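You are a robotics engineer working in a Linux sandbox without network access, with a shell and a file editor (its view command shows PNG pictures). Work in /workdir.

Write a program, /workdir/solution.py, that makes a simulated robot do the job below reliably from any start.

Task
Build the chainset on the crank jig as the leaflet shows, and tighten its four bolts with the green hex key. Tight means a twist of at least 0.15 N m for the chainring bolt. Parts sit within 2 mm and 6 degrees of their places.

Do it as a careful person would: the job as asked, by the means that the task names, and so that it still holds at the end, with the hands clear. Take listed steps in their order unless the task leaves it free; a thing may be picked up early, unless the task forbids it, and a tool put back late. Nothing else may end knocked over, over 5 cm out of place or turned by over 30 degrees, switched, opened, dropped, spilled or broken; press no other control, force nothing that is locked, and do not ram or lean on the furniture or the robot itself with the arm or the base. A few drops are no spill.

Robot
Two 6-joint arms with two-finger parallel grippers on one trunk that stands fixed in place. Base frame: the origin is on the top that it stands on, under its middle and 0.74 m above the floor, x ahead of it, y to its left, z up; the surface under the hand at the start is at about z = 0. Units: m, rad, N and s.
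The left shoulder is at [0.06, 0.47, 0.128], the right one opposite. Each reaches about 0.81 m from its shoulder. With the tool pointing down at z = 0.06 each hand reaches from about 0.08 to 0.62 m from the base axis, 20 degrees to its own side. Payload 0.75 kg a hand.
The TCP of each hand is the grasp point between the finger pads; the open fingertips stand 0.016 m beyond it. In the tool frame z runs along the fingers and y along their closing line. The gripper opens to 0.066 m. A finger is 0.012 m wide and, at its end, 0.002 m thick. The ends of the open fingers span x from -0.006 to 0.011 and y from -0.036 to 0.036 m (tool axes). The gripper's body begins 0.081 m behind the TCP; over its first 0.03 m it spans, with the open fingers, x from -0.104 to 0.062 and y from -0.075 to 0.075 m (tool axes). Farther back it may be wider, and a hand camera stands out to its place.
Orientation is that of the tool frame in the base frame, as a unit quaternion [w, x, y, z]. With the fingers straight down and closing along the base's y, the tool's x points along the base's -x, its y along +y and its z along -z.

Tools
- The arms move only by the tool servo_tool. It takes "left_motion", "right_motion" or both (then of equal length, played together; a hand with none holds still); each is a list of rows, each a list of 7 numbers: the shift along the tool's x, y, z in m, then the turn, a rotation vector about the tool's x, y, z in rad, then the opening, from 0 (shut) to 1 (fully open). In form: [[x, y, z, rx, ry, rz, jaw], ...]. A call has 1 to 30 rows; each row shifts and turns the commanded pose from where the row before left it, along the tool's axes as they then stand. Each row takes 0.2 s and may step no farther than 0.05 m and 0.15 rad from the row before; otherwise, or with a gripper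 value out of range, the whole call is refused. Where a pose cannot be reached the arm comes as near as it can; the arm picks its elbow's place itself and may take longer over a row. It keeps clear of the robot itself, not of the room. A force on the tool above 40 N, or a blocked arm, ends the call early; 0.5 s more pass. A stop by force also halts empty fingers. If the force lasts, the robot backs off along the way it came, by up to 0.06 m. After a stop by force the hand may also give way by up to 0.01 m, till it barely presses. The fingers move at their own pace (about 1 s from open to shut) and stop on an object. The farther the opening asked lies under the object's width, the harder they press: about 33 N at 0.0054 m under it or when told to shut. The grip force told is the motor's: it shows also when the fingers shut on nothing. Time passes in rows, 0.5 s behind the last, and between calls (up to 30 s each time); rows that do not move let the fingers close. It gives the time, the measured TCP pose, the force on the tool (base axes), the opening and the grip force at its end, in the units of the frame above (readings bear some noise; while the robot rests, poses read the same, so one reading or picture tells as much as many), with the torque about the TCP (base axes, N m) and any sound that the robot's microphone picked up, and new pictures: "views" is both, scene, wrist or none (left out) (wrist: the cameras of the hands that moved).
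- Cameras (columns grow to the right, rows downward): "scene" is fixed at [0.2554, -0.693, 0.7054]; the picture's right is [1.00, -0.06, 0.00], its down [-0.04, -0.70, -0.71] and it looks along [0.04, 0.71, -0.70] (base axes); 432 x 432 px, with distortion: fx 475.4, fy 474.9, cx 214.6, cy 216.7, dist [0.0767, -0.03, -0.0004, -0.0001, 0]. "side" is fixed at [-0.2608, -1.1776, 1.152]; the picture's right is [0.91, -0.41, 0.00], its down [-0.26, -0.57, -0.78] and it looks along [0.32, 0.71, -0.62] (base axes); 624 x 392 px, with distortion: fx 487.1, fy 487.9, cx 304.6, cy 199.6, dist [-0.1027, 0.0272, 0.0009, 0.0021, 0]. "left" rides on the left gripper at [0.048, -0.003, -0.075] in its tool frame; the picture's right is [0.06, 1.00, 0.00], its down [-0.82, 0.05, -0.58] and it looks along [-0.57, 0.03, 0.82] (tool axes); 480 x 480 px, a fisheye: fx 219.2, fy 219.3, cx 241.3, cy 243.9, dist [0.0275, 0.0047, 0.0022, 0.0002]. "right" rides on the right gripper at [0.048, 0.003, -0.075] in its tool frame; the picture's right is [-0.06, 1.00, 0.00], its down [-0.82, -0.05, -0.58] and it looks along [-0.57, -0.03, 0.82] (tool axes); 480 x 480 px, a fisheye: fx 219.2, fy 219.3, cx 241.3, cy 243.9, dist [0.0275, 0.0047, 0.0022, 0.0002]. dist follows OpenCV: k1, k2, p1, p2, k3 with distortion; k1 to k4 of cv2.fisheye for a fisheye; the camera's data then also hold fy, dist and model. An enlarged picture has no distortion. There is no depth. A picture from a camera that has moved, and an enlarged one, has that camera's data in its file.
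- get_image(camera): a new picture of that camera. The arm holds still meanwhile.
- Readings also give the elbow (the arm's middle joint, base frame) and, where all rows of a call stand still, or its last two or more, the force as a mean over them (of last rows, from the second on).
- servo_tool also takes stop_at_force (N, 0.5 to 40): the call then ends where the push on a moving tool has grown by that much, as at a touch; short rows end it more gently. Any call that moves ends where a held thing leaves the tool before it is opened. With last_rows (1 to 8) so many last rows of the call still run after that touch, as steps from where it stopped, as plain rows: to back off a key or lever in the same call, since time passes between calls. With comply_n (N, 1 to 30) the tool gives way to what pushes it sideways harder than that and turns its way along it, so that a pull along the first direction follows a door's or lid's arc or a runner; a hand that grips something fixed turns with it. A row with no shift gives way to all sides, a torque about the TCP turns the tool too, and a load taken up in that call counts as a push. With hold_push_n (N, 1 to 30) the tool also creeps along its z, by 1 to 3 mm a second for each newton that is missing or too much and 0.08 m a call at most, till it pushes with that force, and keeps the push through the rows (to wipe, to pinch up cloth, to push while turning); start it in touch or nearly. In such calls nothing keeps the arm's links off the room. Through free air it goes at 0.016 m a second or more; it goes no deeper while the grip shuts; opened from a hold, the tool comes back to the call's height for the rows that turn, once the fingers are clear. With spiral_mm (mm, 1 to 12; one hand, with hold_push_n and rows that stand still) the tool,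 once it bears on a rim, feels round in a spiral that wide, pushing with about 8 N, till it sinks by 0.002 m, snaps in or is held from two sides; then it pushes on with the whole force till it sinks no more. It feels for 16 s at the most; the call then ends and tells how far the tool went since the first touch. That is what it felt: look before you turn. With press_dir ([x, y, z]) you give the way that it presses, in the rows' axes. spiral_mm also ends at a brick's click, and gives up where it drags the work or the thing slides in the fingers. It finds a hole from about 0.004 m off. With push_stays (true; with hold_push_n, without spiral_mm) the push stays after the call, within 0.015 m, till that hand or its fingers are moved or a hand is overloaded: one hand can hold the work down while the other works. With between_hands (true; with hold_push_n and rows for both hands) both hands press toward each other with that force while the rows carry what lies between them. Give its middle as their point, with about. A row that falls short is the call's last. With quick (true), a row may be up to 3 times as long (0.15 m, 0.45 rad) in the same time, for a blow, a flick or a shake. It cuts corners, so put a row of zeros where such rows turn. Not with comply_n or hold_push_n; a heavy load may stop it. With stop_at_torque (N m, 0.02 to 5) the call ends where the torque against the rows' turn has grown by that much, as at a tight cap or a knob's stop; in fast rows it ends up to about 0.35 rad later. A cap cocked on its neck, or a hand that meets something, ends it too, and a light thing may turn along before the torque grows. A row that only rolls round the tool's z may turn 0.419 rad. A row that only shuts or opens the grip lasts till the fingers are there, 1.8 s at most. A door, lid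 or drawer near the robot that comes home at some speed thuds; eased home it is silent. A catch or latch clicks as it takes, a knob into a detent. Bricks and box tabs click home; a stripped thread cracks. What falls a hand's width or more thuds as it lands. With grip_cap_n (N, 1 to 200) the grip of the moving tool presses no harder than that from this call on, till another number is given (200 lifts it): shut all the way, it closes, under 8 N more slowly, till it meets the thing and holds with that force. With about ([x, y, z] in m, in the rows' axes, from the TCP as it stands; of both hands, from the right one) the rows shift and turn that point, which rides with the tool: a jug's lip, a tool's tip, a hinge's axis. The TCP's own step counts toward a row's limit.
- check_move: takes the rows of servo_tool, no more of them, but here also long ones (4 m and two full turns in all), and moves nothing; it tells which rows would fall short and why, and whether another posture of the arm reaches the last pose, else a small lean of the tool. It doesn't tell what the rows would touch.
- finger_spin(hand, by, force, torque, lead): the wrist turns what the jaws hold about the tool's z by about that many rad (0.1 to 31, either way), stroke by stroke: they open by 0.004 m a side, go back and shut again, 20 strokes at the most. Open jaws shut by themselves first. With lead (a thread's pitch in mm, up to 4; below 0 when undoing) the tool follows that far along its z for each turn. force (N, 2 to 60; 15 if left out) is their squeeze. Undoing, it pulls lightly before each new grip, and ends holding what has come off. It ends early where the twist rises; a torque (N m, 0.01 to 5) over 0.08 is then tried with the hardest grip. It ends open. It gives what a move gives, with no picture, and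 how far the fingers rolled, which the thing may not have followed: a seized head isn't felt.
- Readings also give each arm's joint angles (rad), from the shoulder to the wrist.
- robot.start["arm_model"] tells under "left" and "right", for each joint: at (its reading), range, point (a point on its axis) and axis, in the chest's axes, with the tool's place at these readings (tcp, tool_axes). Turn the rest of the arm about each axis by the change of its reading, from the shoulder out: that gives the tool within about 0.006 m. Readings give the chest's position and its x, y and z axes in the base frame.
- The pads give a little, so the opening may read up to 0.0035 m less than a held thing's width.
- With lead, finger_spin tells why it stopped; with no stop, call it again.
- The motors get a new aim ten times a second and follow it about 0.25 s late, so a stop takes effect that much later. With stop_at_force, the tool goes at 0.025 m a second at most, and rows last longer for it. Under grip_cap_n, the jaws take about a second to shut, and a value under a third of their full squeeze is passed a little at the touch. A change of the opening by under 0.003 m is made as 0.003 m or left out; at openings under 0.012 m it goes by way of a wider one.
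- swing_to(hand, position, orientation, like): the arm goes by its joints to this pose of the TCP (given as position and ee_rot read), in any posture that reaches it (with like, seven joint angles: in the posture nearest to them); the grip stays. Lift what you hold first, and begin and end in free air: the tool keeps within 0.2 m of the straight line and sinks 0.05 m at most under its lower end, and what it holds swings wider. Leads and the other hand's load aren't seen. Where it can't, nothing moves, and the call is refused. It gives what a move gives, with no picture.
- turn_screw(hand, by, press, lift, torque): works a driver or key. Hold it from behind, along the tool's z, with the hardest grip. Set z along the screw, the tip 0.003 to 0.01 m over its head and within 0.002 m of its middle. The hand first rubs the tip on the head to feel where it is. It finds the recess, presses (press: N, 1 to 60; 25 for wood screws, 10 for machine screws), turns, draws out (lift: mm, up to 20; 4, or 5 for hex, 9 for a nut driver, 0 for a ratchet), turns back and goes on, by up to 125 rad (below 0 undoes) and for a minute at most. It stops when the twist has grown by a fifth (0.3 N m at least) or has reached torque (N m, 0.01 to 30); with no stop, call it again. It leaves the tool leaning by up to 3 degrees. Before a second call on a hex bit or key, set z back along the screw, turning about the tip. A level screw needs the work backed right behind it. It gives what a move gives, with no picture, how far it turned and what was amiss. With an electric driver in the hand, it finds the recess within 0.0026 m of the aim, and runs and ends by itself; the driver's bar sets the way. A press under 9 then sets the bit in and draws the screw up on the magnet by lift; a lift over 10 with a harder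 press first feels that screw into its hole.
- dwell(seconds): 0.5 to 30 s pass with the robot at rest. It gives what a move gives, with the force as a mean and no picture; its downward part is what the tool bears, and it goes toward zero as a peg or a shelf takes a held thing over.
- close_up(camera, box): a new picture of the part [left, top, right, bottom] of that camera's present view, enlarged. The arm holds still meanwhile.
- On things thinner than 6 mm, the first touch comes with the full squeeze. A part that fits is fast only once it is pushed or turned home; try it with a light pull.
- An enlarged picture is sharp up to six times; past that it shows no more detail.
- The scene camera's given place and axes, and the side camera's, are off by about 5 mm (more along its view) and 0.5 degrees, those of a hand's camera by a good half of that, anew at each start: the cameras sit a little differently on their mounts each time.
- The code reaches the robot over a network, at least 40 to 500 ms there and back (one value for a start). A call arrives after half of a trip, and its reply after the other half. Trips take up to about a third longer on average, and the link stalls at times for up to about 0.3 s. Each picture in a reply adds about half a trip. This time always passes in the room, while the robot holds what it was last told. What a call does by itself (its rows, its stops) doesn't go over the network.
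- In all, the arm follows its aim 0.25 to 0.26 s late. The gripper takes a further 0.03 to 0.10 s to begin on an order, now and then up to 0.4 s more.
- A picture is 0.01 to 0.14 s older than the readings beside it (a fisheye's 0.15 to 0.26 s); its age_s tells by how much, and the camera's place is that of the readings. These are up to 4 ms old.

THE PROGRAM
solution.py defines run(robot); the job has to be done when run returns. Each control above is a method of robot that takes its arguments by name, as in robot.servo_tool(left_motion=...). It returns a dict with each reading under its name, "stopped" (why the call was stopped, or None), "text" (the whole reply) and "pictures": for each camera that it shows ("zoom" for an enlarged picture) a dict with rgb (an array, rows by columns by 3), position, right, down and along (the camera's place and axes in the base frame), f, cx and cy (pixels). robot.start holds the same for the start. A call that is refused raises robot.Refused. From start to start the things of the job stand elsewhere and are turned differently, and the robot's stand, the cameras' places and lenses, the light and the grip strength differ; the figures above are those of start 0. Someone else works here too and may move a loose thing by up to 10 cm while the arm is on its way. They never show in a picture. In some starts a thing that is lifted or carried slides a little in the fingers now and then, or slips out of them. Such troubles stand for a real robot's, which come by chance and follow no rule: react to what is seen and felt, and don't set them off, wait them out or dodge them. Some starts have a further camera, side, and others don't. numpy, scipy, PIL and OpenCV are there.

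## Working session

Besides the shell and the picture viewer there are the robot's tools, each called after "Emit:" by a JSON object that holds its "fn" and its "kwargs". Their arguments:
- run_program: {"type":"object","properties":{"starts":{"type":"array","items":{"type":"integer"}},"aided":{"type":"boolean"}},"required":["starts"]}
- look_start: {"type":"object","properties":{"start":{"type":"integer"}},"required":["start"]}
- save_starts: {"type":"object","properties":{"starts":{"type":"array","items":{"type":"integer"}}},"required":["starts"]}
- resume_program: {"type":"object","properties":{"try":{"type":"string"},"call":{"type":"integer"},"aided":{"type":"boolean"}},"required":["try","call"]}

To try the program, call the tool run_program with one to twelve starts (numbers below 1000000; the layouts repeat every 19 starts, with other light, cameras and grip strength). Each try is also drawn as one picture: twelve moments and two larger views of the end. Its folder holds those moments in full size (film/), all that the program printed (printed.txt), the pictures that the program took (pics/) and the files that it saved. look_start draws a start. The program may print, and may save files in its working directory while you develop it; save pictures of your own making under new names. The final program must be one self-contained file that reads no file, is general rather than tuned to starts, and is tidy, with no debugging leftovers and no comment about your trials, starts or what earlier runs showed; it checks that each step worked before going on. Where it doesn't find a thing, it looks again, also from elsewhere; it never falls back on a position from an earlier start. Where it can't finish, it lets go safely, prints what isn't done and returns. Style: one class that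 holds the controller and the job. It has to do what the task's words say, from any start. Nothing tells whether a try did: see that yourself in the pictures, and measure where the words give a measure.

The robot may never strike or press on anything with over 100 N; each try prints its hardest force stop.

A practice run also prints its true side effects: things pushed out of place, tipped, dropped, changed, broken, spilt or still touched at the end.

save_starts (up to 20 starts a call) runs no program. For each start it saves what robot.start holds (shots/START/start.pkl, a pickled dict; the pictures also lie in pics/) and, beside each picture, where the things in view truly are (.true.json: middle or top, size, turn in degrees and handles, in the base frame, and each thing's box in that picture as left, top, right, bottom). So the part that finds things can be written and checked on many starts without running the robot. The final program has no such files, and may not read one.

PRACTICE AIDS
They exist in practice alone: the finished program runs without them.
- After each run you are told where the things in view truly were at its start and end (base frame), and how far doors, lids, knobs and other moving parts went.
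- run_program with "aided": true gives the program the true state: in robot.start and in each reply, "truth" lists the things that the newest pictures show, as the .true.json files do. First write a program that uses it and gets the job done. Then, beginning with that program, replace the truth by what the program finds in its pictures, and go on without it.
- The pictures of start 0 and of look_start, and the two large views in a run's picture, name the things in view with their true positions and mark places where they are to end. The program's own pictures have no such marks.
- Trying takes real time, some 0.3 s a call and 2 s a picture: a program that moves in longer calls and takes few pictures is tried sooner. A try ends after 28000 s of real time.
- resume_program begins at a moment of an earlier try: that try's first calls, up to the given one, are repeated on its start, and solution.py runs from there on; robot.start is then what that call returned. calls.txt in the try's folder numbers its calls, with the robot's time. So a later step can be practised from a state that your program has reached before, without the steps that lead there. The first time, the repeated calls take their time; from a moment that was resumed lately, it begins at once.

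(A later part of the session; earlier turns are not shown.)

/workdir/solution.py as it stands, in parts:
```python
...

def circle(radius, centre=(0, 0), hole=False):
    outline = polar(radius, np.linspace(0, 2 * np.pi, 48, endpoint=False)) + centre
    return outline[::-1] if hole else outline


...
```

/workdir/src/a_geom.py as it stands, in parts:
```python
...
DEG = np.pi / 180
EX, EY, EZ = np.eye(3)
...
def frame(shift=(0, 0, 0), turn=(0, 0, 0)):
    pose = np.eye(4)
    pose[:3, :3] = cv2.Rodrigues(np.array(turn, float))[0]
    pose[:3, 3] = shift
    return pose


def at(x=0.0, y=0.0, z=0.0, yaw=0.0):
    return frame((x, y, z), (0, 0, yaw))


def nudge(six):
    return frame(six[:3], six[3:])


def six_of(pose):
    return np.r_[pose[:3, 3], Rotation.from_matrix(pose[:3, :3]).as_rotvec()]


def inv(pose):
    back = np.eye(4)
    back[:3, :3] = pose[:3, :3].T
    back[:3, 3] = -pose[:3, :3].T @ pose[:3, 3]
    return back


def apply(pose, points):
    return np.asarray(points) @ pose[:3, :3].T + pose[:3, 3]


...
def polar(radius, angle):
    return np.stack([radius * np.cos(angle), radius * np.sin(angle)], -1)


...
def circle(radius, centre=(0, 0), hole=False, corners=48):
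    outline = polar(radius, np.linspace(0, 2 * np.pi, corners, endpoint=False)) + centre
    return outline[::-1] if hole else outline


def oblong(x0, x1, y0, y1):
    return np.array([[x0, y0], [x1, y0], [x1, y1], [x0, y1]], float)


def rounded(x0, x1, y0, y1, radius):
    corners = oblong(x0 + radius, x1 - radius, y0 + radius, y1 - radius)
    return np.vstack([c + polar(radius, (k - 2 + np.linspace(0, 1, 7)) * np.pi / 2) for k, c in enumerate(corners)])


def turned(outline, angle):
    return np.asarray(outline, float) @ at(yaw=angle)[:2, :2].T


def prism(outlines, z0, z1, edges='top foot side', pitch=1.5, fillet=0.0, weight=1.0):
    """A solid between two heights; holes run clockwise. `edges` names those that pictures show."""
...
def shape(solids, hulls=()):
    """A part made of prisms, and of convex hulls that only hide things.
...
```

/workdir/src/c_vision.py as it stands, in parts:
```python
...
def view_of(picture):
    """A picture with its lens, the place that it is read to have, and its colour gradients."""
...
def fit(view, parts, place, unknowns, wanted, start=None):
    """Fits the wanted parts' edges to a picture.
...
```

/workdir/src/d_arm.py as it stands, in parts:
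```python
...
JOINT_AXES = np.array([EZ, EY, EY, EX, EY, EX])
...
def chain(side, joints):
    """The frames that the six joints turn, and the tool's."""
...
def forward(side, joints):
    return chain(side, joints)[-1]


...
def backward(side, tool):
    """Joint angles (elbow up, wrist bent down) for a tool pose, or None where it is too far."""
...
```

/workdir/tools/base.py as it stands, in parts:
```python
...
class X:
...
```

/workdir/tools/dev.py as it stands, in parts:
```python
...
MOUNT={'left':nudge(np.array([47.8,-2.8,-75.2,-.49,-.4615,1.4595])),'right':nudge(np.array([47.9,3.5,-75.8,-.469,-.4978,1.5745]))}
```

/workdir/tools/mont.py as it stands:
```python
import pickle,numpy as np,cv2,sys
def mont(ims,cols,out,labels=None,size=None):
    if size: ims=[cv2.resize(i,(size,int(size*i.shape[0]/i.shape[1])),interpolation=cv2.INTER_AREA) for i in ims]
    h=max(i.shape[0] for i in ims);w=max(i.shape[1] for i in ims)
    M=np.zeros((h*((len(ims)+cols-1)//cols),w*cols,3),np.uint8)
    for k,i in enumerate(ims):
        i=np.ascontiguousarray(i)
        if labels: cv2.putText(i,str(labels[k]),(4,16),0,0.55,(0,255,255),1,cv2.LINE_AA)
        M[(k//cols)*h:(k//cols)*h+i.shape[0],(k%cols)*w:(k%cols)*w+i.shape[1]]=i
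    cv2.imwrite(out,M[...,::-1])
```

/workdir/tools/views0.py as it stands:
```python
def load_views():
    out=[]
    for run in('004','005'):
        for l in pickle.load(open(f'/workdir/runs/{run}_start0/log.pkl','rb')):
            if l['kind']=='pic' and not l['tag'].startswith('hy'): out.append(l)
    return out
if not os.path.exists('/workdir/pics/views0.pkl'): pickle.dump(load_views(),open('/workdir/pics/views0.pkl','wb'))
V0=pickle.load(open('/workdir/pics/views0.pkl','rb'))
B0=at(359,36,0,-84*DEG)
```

View /workdir/pics/m.png

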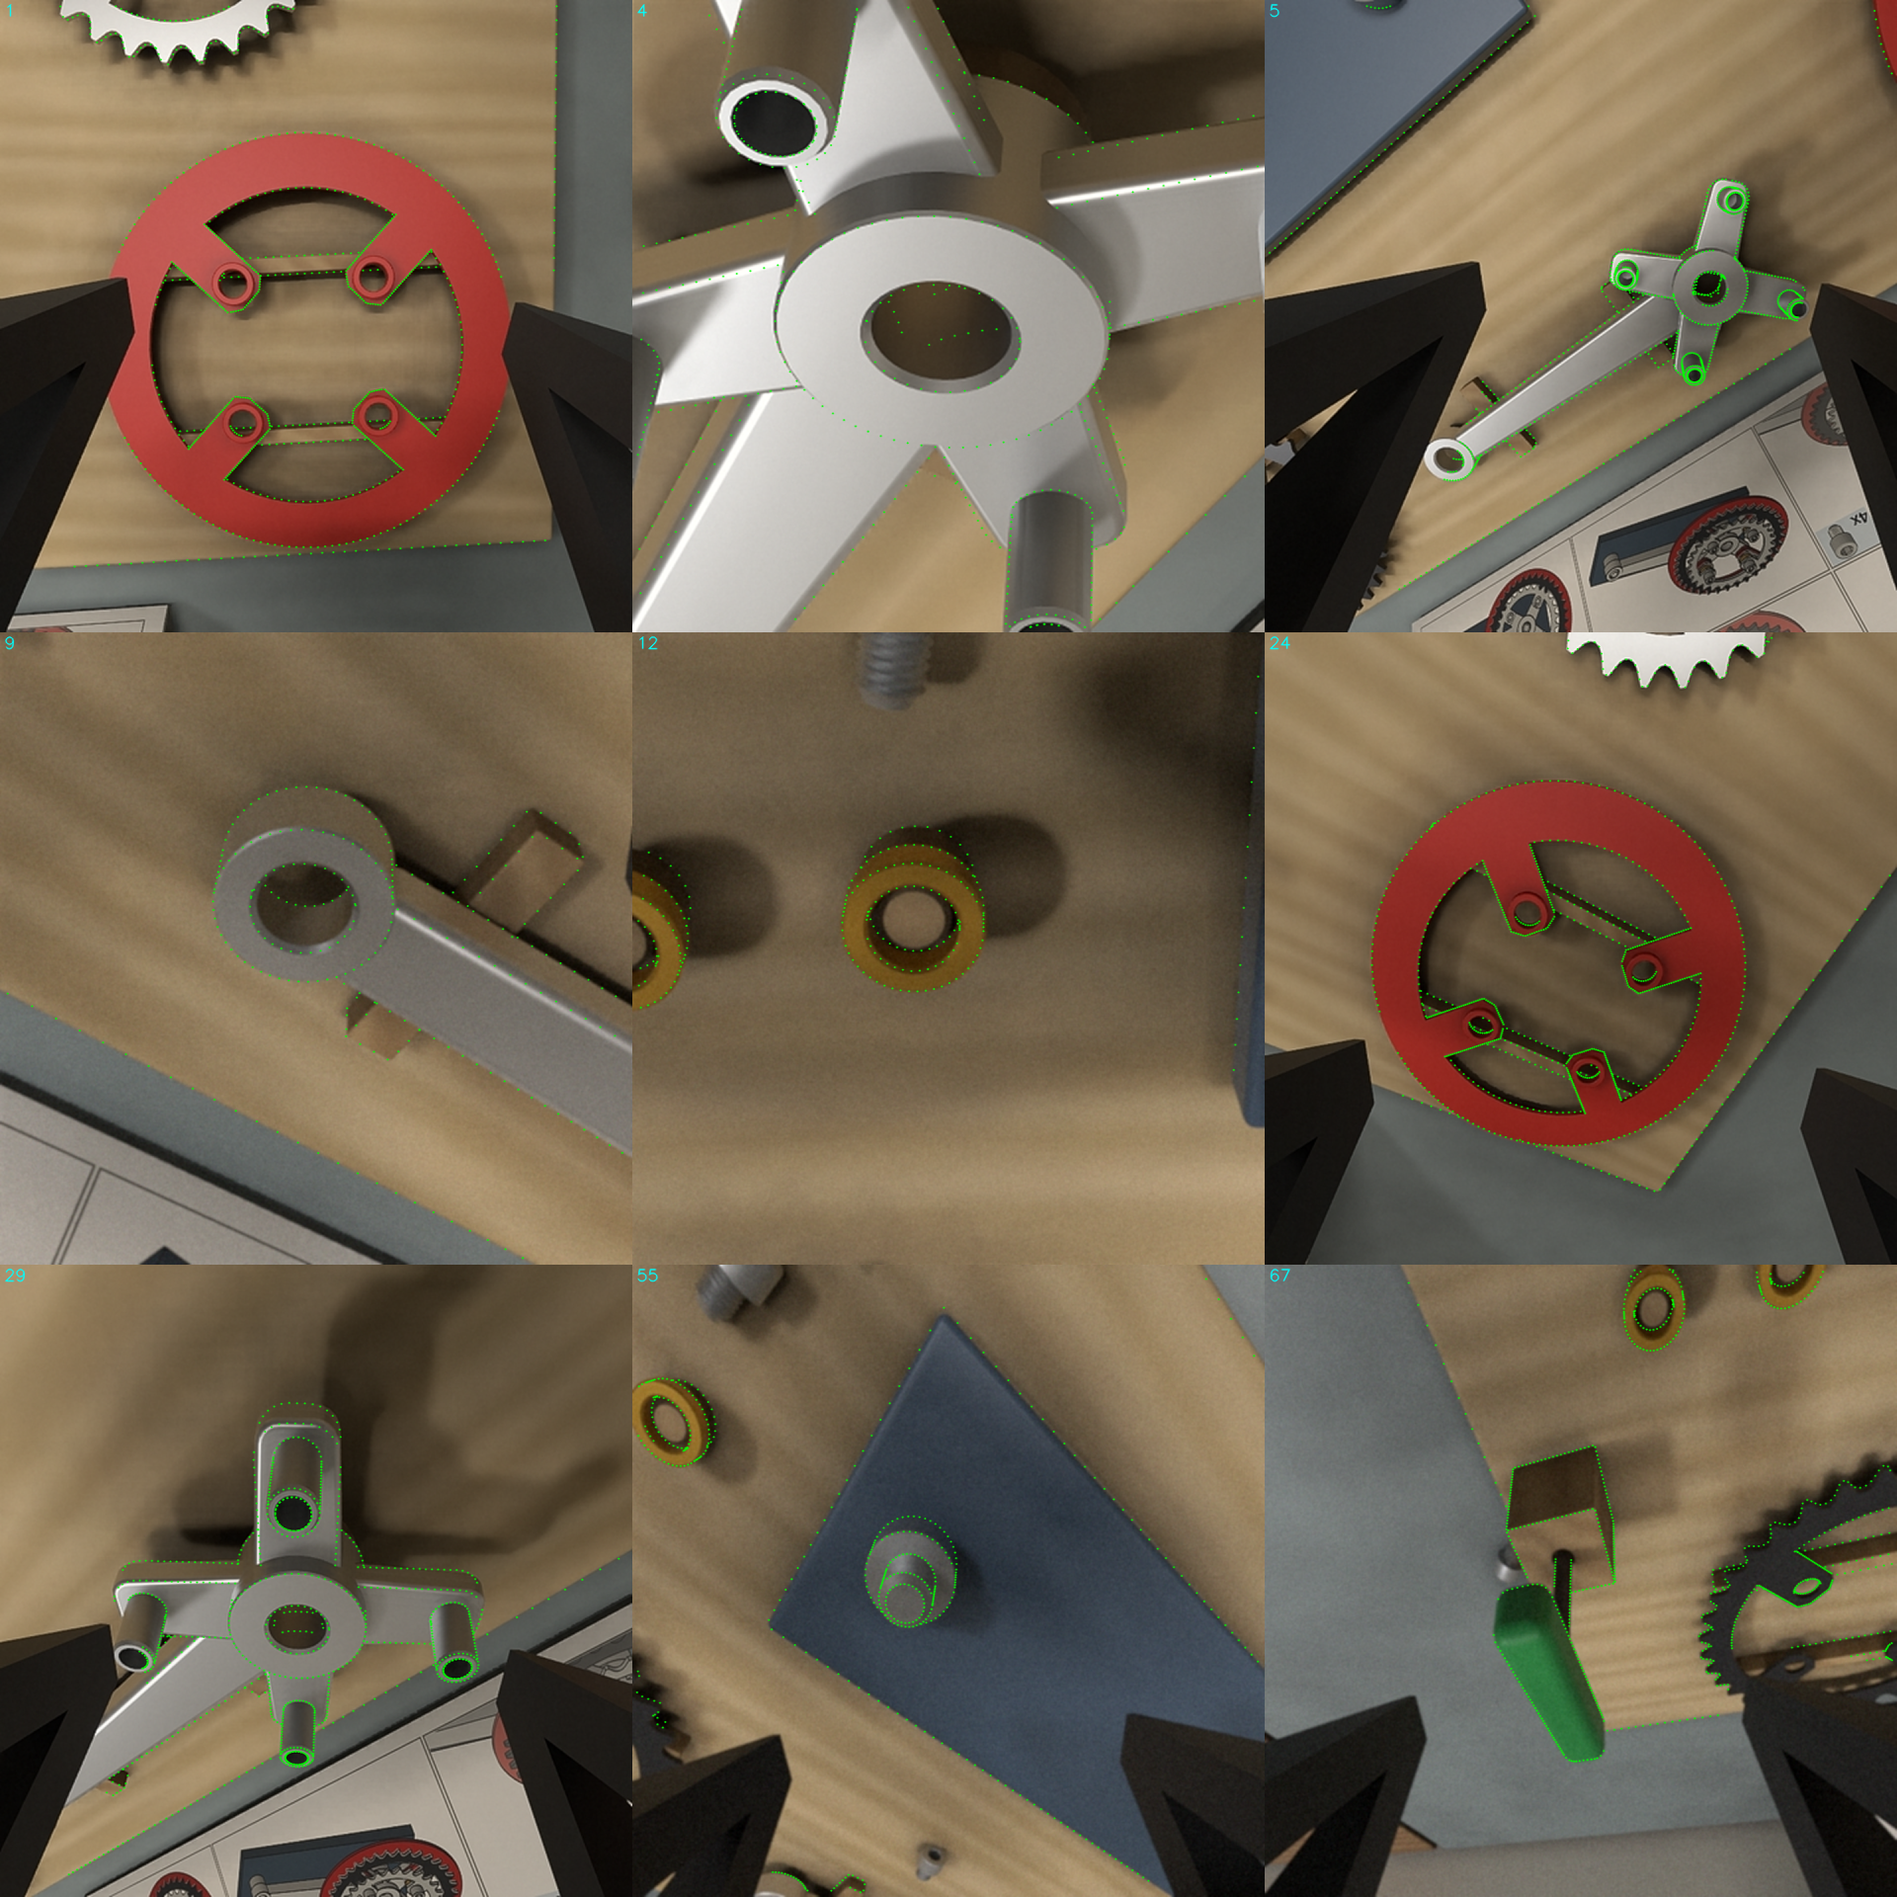

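```bash
cd /workdir && cat > src/b_parts.py <<'E'
# ---------------------------------------------------------------- the kit

POST_ANGLES = np.array([45, 135, 225, 315]) * DEG
POSTS = polar(38.0, POST_ANGLES)
CRANK_LENGTH, POST_TOP, SPIDER_TOP = 165.0, 33.0, 15.0
BOARD_TOP, BORE = 12.0, 5.38
BOLT_HEAD, BOLT_SHANK, BOLT_RADIUS = 8.0, 10.0, 6.5
KEY_LENGTH, KEY_HANDLE = 103.0, 19.0

# Places on the board: x runs along it from the guard's end, y toward the leaflet.
JIG_HUB = at(-35, -75, 38)
STANDS = {'crank': at(-75, 100, 20), 'guard': at(-265, 70, 24), 'big': at(225, 75, 24), 'small': at(-225, -96, 24)}
PEGS = [at(195 + 36 * k, -62, 20) for k in range(4)]
RACK = [at(195 + 36 * k, -125, 24) for k in range(4)]
KEY_STAND = at(345, -10, 12)
KEY_BLOCK_TOP = 47.0


def board_shape():
    solids = [prism([oblong(-370, 370, -160, 160)], 0, BOARD_TOP, pitch=5),
              prism([oblong(181, 317, -137, -113)] + [circle(4.15, h[:2, 3], True) for h in RACK], BOARD_TOP, 24),
              prism([oblong(-16, 16, -16, 16) + KEY_STAND[:2, 3]], BOARD_TOP, KEY_BLOCK_TOP),
              prism([oblong(-75, 155, -120, -30)], BOARD_TOP, 25.8, 'top foot', 3, fillet=1.5)]
    for name, offset, half in (('small', 24.3, 51), ('guard', 34.2, 72), ('big', 31.6, 66)):
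        solids += [prism([oblong(-half, half, y - 2.9, y + 2.9) + STANDS[name][:2, 3]], BOARD_TOP, 24, pitch=3,
                         weight=0.5) for y in (-offset, offset)]
    solids += [prism([oblong(x - 4.9, x + 4.9, -25, 25) + STANDS['crank'][:2, 3]], BOARD_TOP, 20, pitch=3, weight=0.5)
               for x in (40, 135)]
    solids += [prism([circle(7.1, peg[:2, 3])], BOARD_TOP, 20, weight=0.5) for peg in PEGS]
    for x, shoulder in ((0, 15), (CRANK_LENGTH, 12)):
        centre = JIG_HUB[:2, 3] + (x, 0)
        solids += [prism([circle(shoulder, centre)], 25.8, 37.8), prism([circle(6.8, centre)], 37.8, 50, pitch=1),
                   prism([circle(4.85, centre)], 50, 52, 'top', 1)]
    return shape(solids)


def crank_shape():
    pedal = (CRANK_LENGTH, 0)
    solids = [prism([circle(16.8), circle(7.2, hole=True)], 0, 21, 'foot side'),
              prism([circle(16.7), circle(7.8, hole=True)], 21, 21.8, 'top', 1),
              prism([circle(13.2, pedal), circle(7.2, pedal, True)], 0, 12.5, 'foot side'),
              prism([circle(13.1, pedal), circle(7.8, pedal, True)], 12.5, 13.2, 'top', 1),
              prism([np.array([[12, -11.7], [155, -8.1], [155, 8.1], [12, 11.7]])], 0, 12, 'top foot', 3, fillet=0.7)]
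    for angle, post in zip(POST_ANGLES, POSTS):
        solids += [prism([turned(rounded(10, 45.3, -8.8, 8.8, 4), angle)], 8.2, SPIDER_TOP, 'top foot', fillet=0.7,
                         weight=0.6),
                   prism([circle(4.8, post)], SPIDER_TOP, POST_TOP - 0.5, 'foot side', 1),
                   prism([circle(4.3, post), circle(3.38, post, True)], POST_TOP - 0.5, POST_TOP, 'top', 0.6)]
    return shape(solids)


def ring_shape(rim, inner, boss=0.0):
    solids = [prism([rim, circle(inner, hole=True, corners=120)], 0, 3, 'top foot', 2)]
    lug = [[29.7, -4.95], [33.2, -9.5], [inner + 2, -9.5], [inner + 2, 9.5], [33.2, 9.5], [29.7, 4.95]]
    for angle, post in zip(POST_ANGLES, POSTS):
        solids.append(prism([turned(lug, angle), circle(BORE, post, True)], 0, 3, 'top foot', 0.8))
        if boss:
            solids.append(prism([circle(8.1, post), circle(BORE, post, True)], 3, 3 + boss, 'top', 0.8))
    return shape(solids)


def toothed(count, root, tip):
    along = np.array([0, 0.17, 0.27, 0.43, 0.57, 0.73, 0.83])
    rise = np.array([0, 0.12, 0.37, 1, 1, 0.37, 0.12])
    angles = (np.arange(count)[:, None] + along).ravel() * 2 * np.pi / count
    return polar(np.tile(root + rise * (tip - root), count), angles)


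def finger_shade(opening, pad=1.5):
    """What the hand hides from its own camera, in the tool's frame."""
    wedge = [(x, y, 16 + pad) for x in (1.5 - pad, 11 + pad) for y in (-pad, 2 + pad)]
    wedge += [(23 + pad, 5 - pad, -39), (23 + pad, 21, -39), (-24 - pad, 8 - pad, -56), (-24, 28, -56)]
    wedge += [(x, y, -80) for x in (-30, 23) for y in (8, 28)]
    knuckle = [(x, y, z) for x, z in ((23, -38), (31.5, -46), (33, -54), (30, -62), (20, -64)) for y in (5, 29)]
    hulls = [(np.array(h) + EY * opening / 2) * (1, side, 1) for h in (wedge, knuckle) for side in (1, -1)]
    return shape([], hulls + [list(itertools.product((-100, 22), (-75, 75), (-79, -120)))])


SHAPES = {
    'board': board_shape(),
    'crank': crank_shape(),
    'guard': ring_shape(circle(81.1, corners=120), 62.1, boss=4),
    'big': ring_shape(toothed(36, 68.8, 74.7), 59.2),
    'small': ring_shape(toothed(28, 52.7, 58.8), 45.65),
    'spacer': shape([prism([circle(8.25), circle(5.42, hole=True)], 0, 5, pitch=0.7)]),
    'bolt': shape([prism([circle(3.85)], 0, BOLT_SHANK, 'foot side', 0.5, fillet=0.9, weight=0.7),
                   prism([circle(BOLT_RADIUS)], BOLT_SHANK, BOLT_SHANK + BOLT_HEAD, pitch=0.5, fillet=0.55)]),
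    'key': shape([prism([circle(3.0)], 0, KEY_LENGTH - KEY_HANDLE, 'foot side', 1),
                  prism([rounded(-7.9, 7.9, -34.8, 34.8, 4.5)], KEY_LENGTH - KEY_HANDLE, KEY_LENGTH, 'top foot',
                        fillet=4.5)]),
}


E
sed -i 's/^def circle(radius, centre=(0, 0), hole=False):/def circle(radius, centre=(0, 0), hole=False, corners=48):/; s/np.linspace(0, 2 \* np.pi, 48, endpoint=False)) + centre/np.linspace(0, 2 * np.pi, corners, endpoint=False)) + centre/' src/a_geom.py
cat > tools/t3.py <<'E'
exec(open('/workdir/tools/dev.py').read()); exec(open('/workdir/tools/views0.py').read())
V=[l for l in V0 if l['box'] and 'finger' not in l['tag'] and l['h']!='scene']; sd=np.r_[[8,8,8],[.04]*3]; X=pickle.load(open('/workdir/pics/X.pkl','rb'))
items=[('board',at())]+list(STANDS.items())+[('spacer',p) for p in PEGS]+[('key',KEY_STAND)]
parts=[SHAPES[n] for n,_ in items]+[finger_shade(66,3)]; out=[]
for i,l in enumerate(V):
    v=view_of(l['pic']); h=l['h']
    def place(x):
        C=inv(v.read@nudge(x*sd))@B0; return [C@T for _,T in items]+[inv(MOUNT[h])]
    r=fit(v,parts,place,6,list(range(len(items))),X[i])
    out.append(dict(h=h,read=v.read,C=v.read@nudge(r.x*sd),cov=r.cov*np.outer(sd,sd),score=r.score,r=l['r'],tag=l['tag']))
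pickle.dump(out,open('/workdir/pics/poses0.pkl','wb')); print(np.round([o['score'] for o in out],2))
E
python3 tools/t3.py
cat > tools/t4.py <<'E'
exec(open('/workdir/tools/dev.py').read())
from scipy.optimize import least_squares
O=pickle.load(open('/workdir/pics/poses0.pkl','rb'))
def torques(h,q):
    F=chain(h,q); T=F[-1]
    ms=[(1,.8,apply(F[1],[20,0,200])),(2,.45,apply(F[2],[150,0,0])),(3,.3,apply(F[3],[-40,0,0])),(5,.95,apply(T,[-8,0,-115]))]
    return np.array([sum(m*np.cross(c-F[j][:3,3],-EZ)@(F[j][:3,:3]@JOINT_AXES[j]) for k,m,c in ms if k>=j)*9.81e-3 for j in range(6)])
for h in('left','right'):
    D=[o for o in O if o['h']==h and o['score']>.5]
    for o in D: o['q']=backward(h,o['read']@inv(MOUNT[h])); o['tau']=torques(h,o['q'])
    E=np.array([np.r_[(o['C']@inv(MOUNT[h])-o['read']@inv(MOUNT[h]))[:3,3],Rotation.from_matrix(o['C'][:3,:3]@o['read'][:3,:3].T).as_rotvec()/DEG] for o in D]); print(h,len(D),'tcp err mean',E.mean(0),'sd',E.std(0))
    for name,use in(('offsets',[1,0,0,0]),('+sag',[1,1,0,0]),('+gain',[1,1,1,0]),('+sin',[1,1,1,1])):
        def res(p,raw=False):
            R=[]
            for o in D:
                q=o['q']; q=q+p[:6]*.03+use[1]*p[6:12]*o['tau']*.02+use[2]*p[24:30]*(q-[0,.3,1.2,0,1.5,0])*.02+use[3]*.01*(p[30:36]*np.sin(2*q)+p[36:42]*np.cos(2*q))
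                C=nudge(p[12:18]*[1,1,1,.008,.008,.008])@forward(h,q)@MOUNT[h]@nudge(p[18:24]*[3,3,3,.005,.005,.005])
                e=six_of(inv(C)@o['C']); cov=o['cov']*4+np.diag([.3]*3+[.002]*3)**2
                R.append(np.r_[six_of(inv(C@at(0,0,130))@o['C']@at(0,0,130))*np.r_[1,1,1,[1/DEG]*3]] if raw else np.linalg.solve(np.linalg.cholesky(cov),e))
            return np.array(R) if raw else np.r_[np.ravel(R),p]
        s=least_squares(res,np.zeros(42),loss='soft_l1',f_scale=2); p=s.x
        print(' ',name,'cost %.0f'%s.cost,'mad',1.48*np.median(abs(res(p,True)),0),'| off deg',p[:6]*.03/DEG,'sag mrad/Nm',p[6:12]*20*use[1]); 
        if name in('+sag','+gain'): print('      base',p[12:18]*np.r_[1,1,1,[.008/DEG]*3],'mount',p[18:24]*np.r_[3,3,3,[.005/DEG]*3],'gain%',p[24:30]*2*use[2])
E
python3 tools/t4.py
```

```text
[0.79 0.66 0.67 0.58 0.48 0.57 0.65 0.74 0.53 0.47 0.6  0.53 0.53 0.49 0.55 0.61 0.62 0.79 0.79 0.78 0.59 0.71 0.66 0.67 0.72 0.69 0.58 0.57 0.54 0.55 0.49 0.5  0.58 0.59 0.57 0.64 0.61 0.62 0.55
 0.8  0.61 0.82 0.63 0.65 0.51 0.51 0.52 0.48 0.51 0.5  0.65 0.49 0.43 0.7  0.57 0.56 0.63 0.62 0.59 0.58 0.63 0.61 0.6  0.56 0.53 0.52 0.59 0.64 0.64 0.6 ]
left 34 tcp err mean [1.66 5.2  1.18 1.26 1.29 0.12] sd [3.04 2.46 2.45 0.51 0.63 0.42]
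  offsets cost 265 mad [0.67 0.53 0.58 0.39 0.26 0.15] | off deg [ 0.49 -0.53  0.01 -0.02  1.88 -0.12] sag mrad/Nm [-0.  0.  0. -0. -0. -0.]
  +sag cost 261 mad [0.67 0.67 0.49 0.39 0.27 0.15] | off deg [ 0.48 -0.73  0.72  0.02  1.93 -0.12] sag mrad/Nm [-0.    0.2  -3.04 -4.1  -1.23  0.75]
      base [ 0.36  1.03 -2.55  0.24  0.47 -0.42] mount [ 0.84  2.91  0.32  0.23 -0.06 -0.05] gain% [0. 0. 0. 0. 0. 0.]
  +gain cost 225 mad [0.79 0.97 0.68 0.32 0.29 0.15] | off deg [ 0.19  3.43 -1.05  0.02  1.74 -0.16] sag mrad/Nm [ 0.   -9.46  4.23 -8.52  0.61  0.84]
      base [ 0.38  1.9  -0.62  0.31  0.53 -0.34] mount [ 1.02  2.6   0.52  0.2  -0.09 -0.08] gain% [-0.38  5.42  0.05 -0.4   0.43 -0.02]
  +sin cost 152 mad [0.71 0.58 0.74 0.39 0.27 0.18] | off deg [ 0.28  0.8  -0.28 -0.07  1.96 -0.12] sag mrad/Nm [-0.   -2.25  3.27 14.11  2.69  1.08]
right 29 tcp err mean [ 0.59  2.57  2.58 -2.25 -2.9   3.46] sd [2.43 2.59 3.17 1.15 0.83 0.6 ]
  offsets cost 106 mad [0.33 0.29 0.45 0.11 0.2  0.08] | off deg [ 1.67 -0.6  -0.29 -3.78 -0.48 -1.52] sag mrad/Nm [ 0.  0. -0. -0. -0. -0.]
  +sag cost 102 mad [0.42 0.25 0.58 0.11 0.16 0.08] | off deg [ 1.7  -0.41  0.31 -3.79 -0.46 -1.55] sag mrad/Nm [ 0.   -0.38 -3.   -2.58  1.83 -0.21]
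      base [-0.54  2.97 -3.16 -0.4   0.66 -0.46] mount [-0.46  1.42 -3.16  0.01 -0.02 -0.06] gain% [0. 0. 0. 0. 0. 0.]
  +gain cost 99 mad [0.22 0.3  0.41 0.14 0.17 0.08] | off deg [ 1.93  0.28 -0.15 -3.8  -0.52 -1.54] sag mrad/Nm [ 0.   -1.58 -1.69 -8.23 -1.44 -0.19]
      base [-0.57  2.57 -2.57 -0.38  0.64 -0.56] mount [-0.46  1.39 -3.24  0.02 -0.02 -0.06] gain% [-0.35  0.47 -0.07 -0.43 -0.16 -0.04]
  +sin cost 94 mad [0.25 0.3  0.44 0.12 0.17 0.09] | off deg [ 1.65  0.71 -0.69 -3.77 -0.75 -1.5 ] sag mrad/Nm [ -0.    -3.53   1.8  -10.26  -6.12  -0.33]
```

```bash
cd /workdir && ls -la . src tools runs | head -100 && df -h . | tail -1
```

```text
.:
total 64
drwxr-xr-x  8 agent agent  4096 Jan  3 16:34 .
drwxr-xr-x 22 root  root   4096 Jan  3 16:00 ..
-rw-r--r--  1 agent agent  1607 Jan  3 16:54 exp.py
drwxr-xr-x  2 agent agent  4096 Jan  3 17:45 pics
drwxr-xr-x  8 agent agent  4096 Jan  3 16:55 runs
drwxr-xr-x 21 agent agent  4096 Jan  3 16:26 shots
-rw-r--r--  1 agent agent 21597 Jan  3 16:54 solution.py
drwxr-xr-x  2 agent agent  4096 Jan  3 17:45 src
drwxr-xr-x  3 agent agent  4096 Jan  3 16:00 start0
drwxr-xr-x  2 agent agent  4096 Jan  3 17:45 tools

runs:
total 32
drwxr-xr-x 8 agent agent 4096 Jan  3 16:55 .
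drwxr-xr-x 8 agent agent 4096 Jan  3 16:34 ..
drwxr-xr-x 3 agent agent 4096 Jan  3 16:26 002_start1
drwxr-xr-x 4 agent agent 4096 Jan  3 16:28 003_start0
drwxr-xr-x 4 agent agent 4096 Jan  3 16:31 004_start0
drwxr-xr-x 4 agent agent 4096 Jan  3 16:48 005_start0
drwxr-xr-x 4 agent agent 4096 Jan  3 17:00 006_start2
drwxr-xr-x 4 agent agent 4096 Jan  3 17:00 006_start3

src:
total 40
drwxr-xr-x 2 agent agent 4096 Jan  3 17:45 .
drwxr-xr-x 8 agent agent 4096 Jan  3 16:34 ..
-rw-r--r-- 1 agent agent 7611 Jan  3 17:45 a_geom.py
-rw-r--r-- 1 agent agent 5166 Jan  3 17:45 b_parts.py
-rw-r--r-- 1 agent agent 8957 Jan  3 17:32 c_vision.py
-rw-r--r-- 1 agent agent 2795 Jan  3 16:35 d_arm.py

tools:
total 60
drwxr-xr-x 2 agent agent 4096 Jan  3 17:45 .
drwxr-xr-x 8 agent agent 4096 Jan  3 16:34 ..
-rw-r--r-- 1 agent agent 3082 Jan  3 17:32 ba.py
-rw-r--r-- 1 agent agent 2531 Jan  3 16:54 base.py
-rw-r--r-- 1 agent agent 3108 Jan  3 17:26 dev.py
-rw-r--r-- 1 agent agent 6191 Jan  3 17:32 models0.py
-rw-r--r-- 1 agent agent  592 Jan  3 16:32 mont.py
-rw-r--r-- 1 agent agent  671 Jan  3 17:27 show.py
-rw-r--r-- 1 agent agent  970 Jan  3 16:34 t1.py
-rw-r--r-- 1 agent agent 1655 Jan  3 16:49 t2.py
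-rw-r--r-- 1 agent agent  843 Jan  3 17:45 t3.py
-rw-r--r-- 1 agent agent 1964 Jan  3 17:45 t4.py
-rw-r--r-- 1 agent agent  984 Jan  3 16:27 truth.py
-rw-r--r-- 1 agent agent  427 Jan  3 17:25 views0.py
/dev/vda        252G  1.8G   80G   3% /
```

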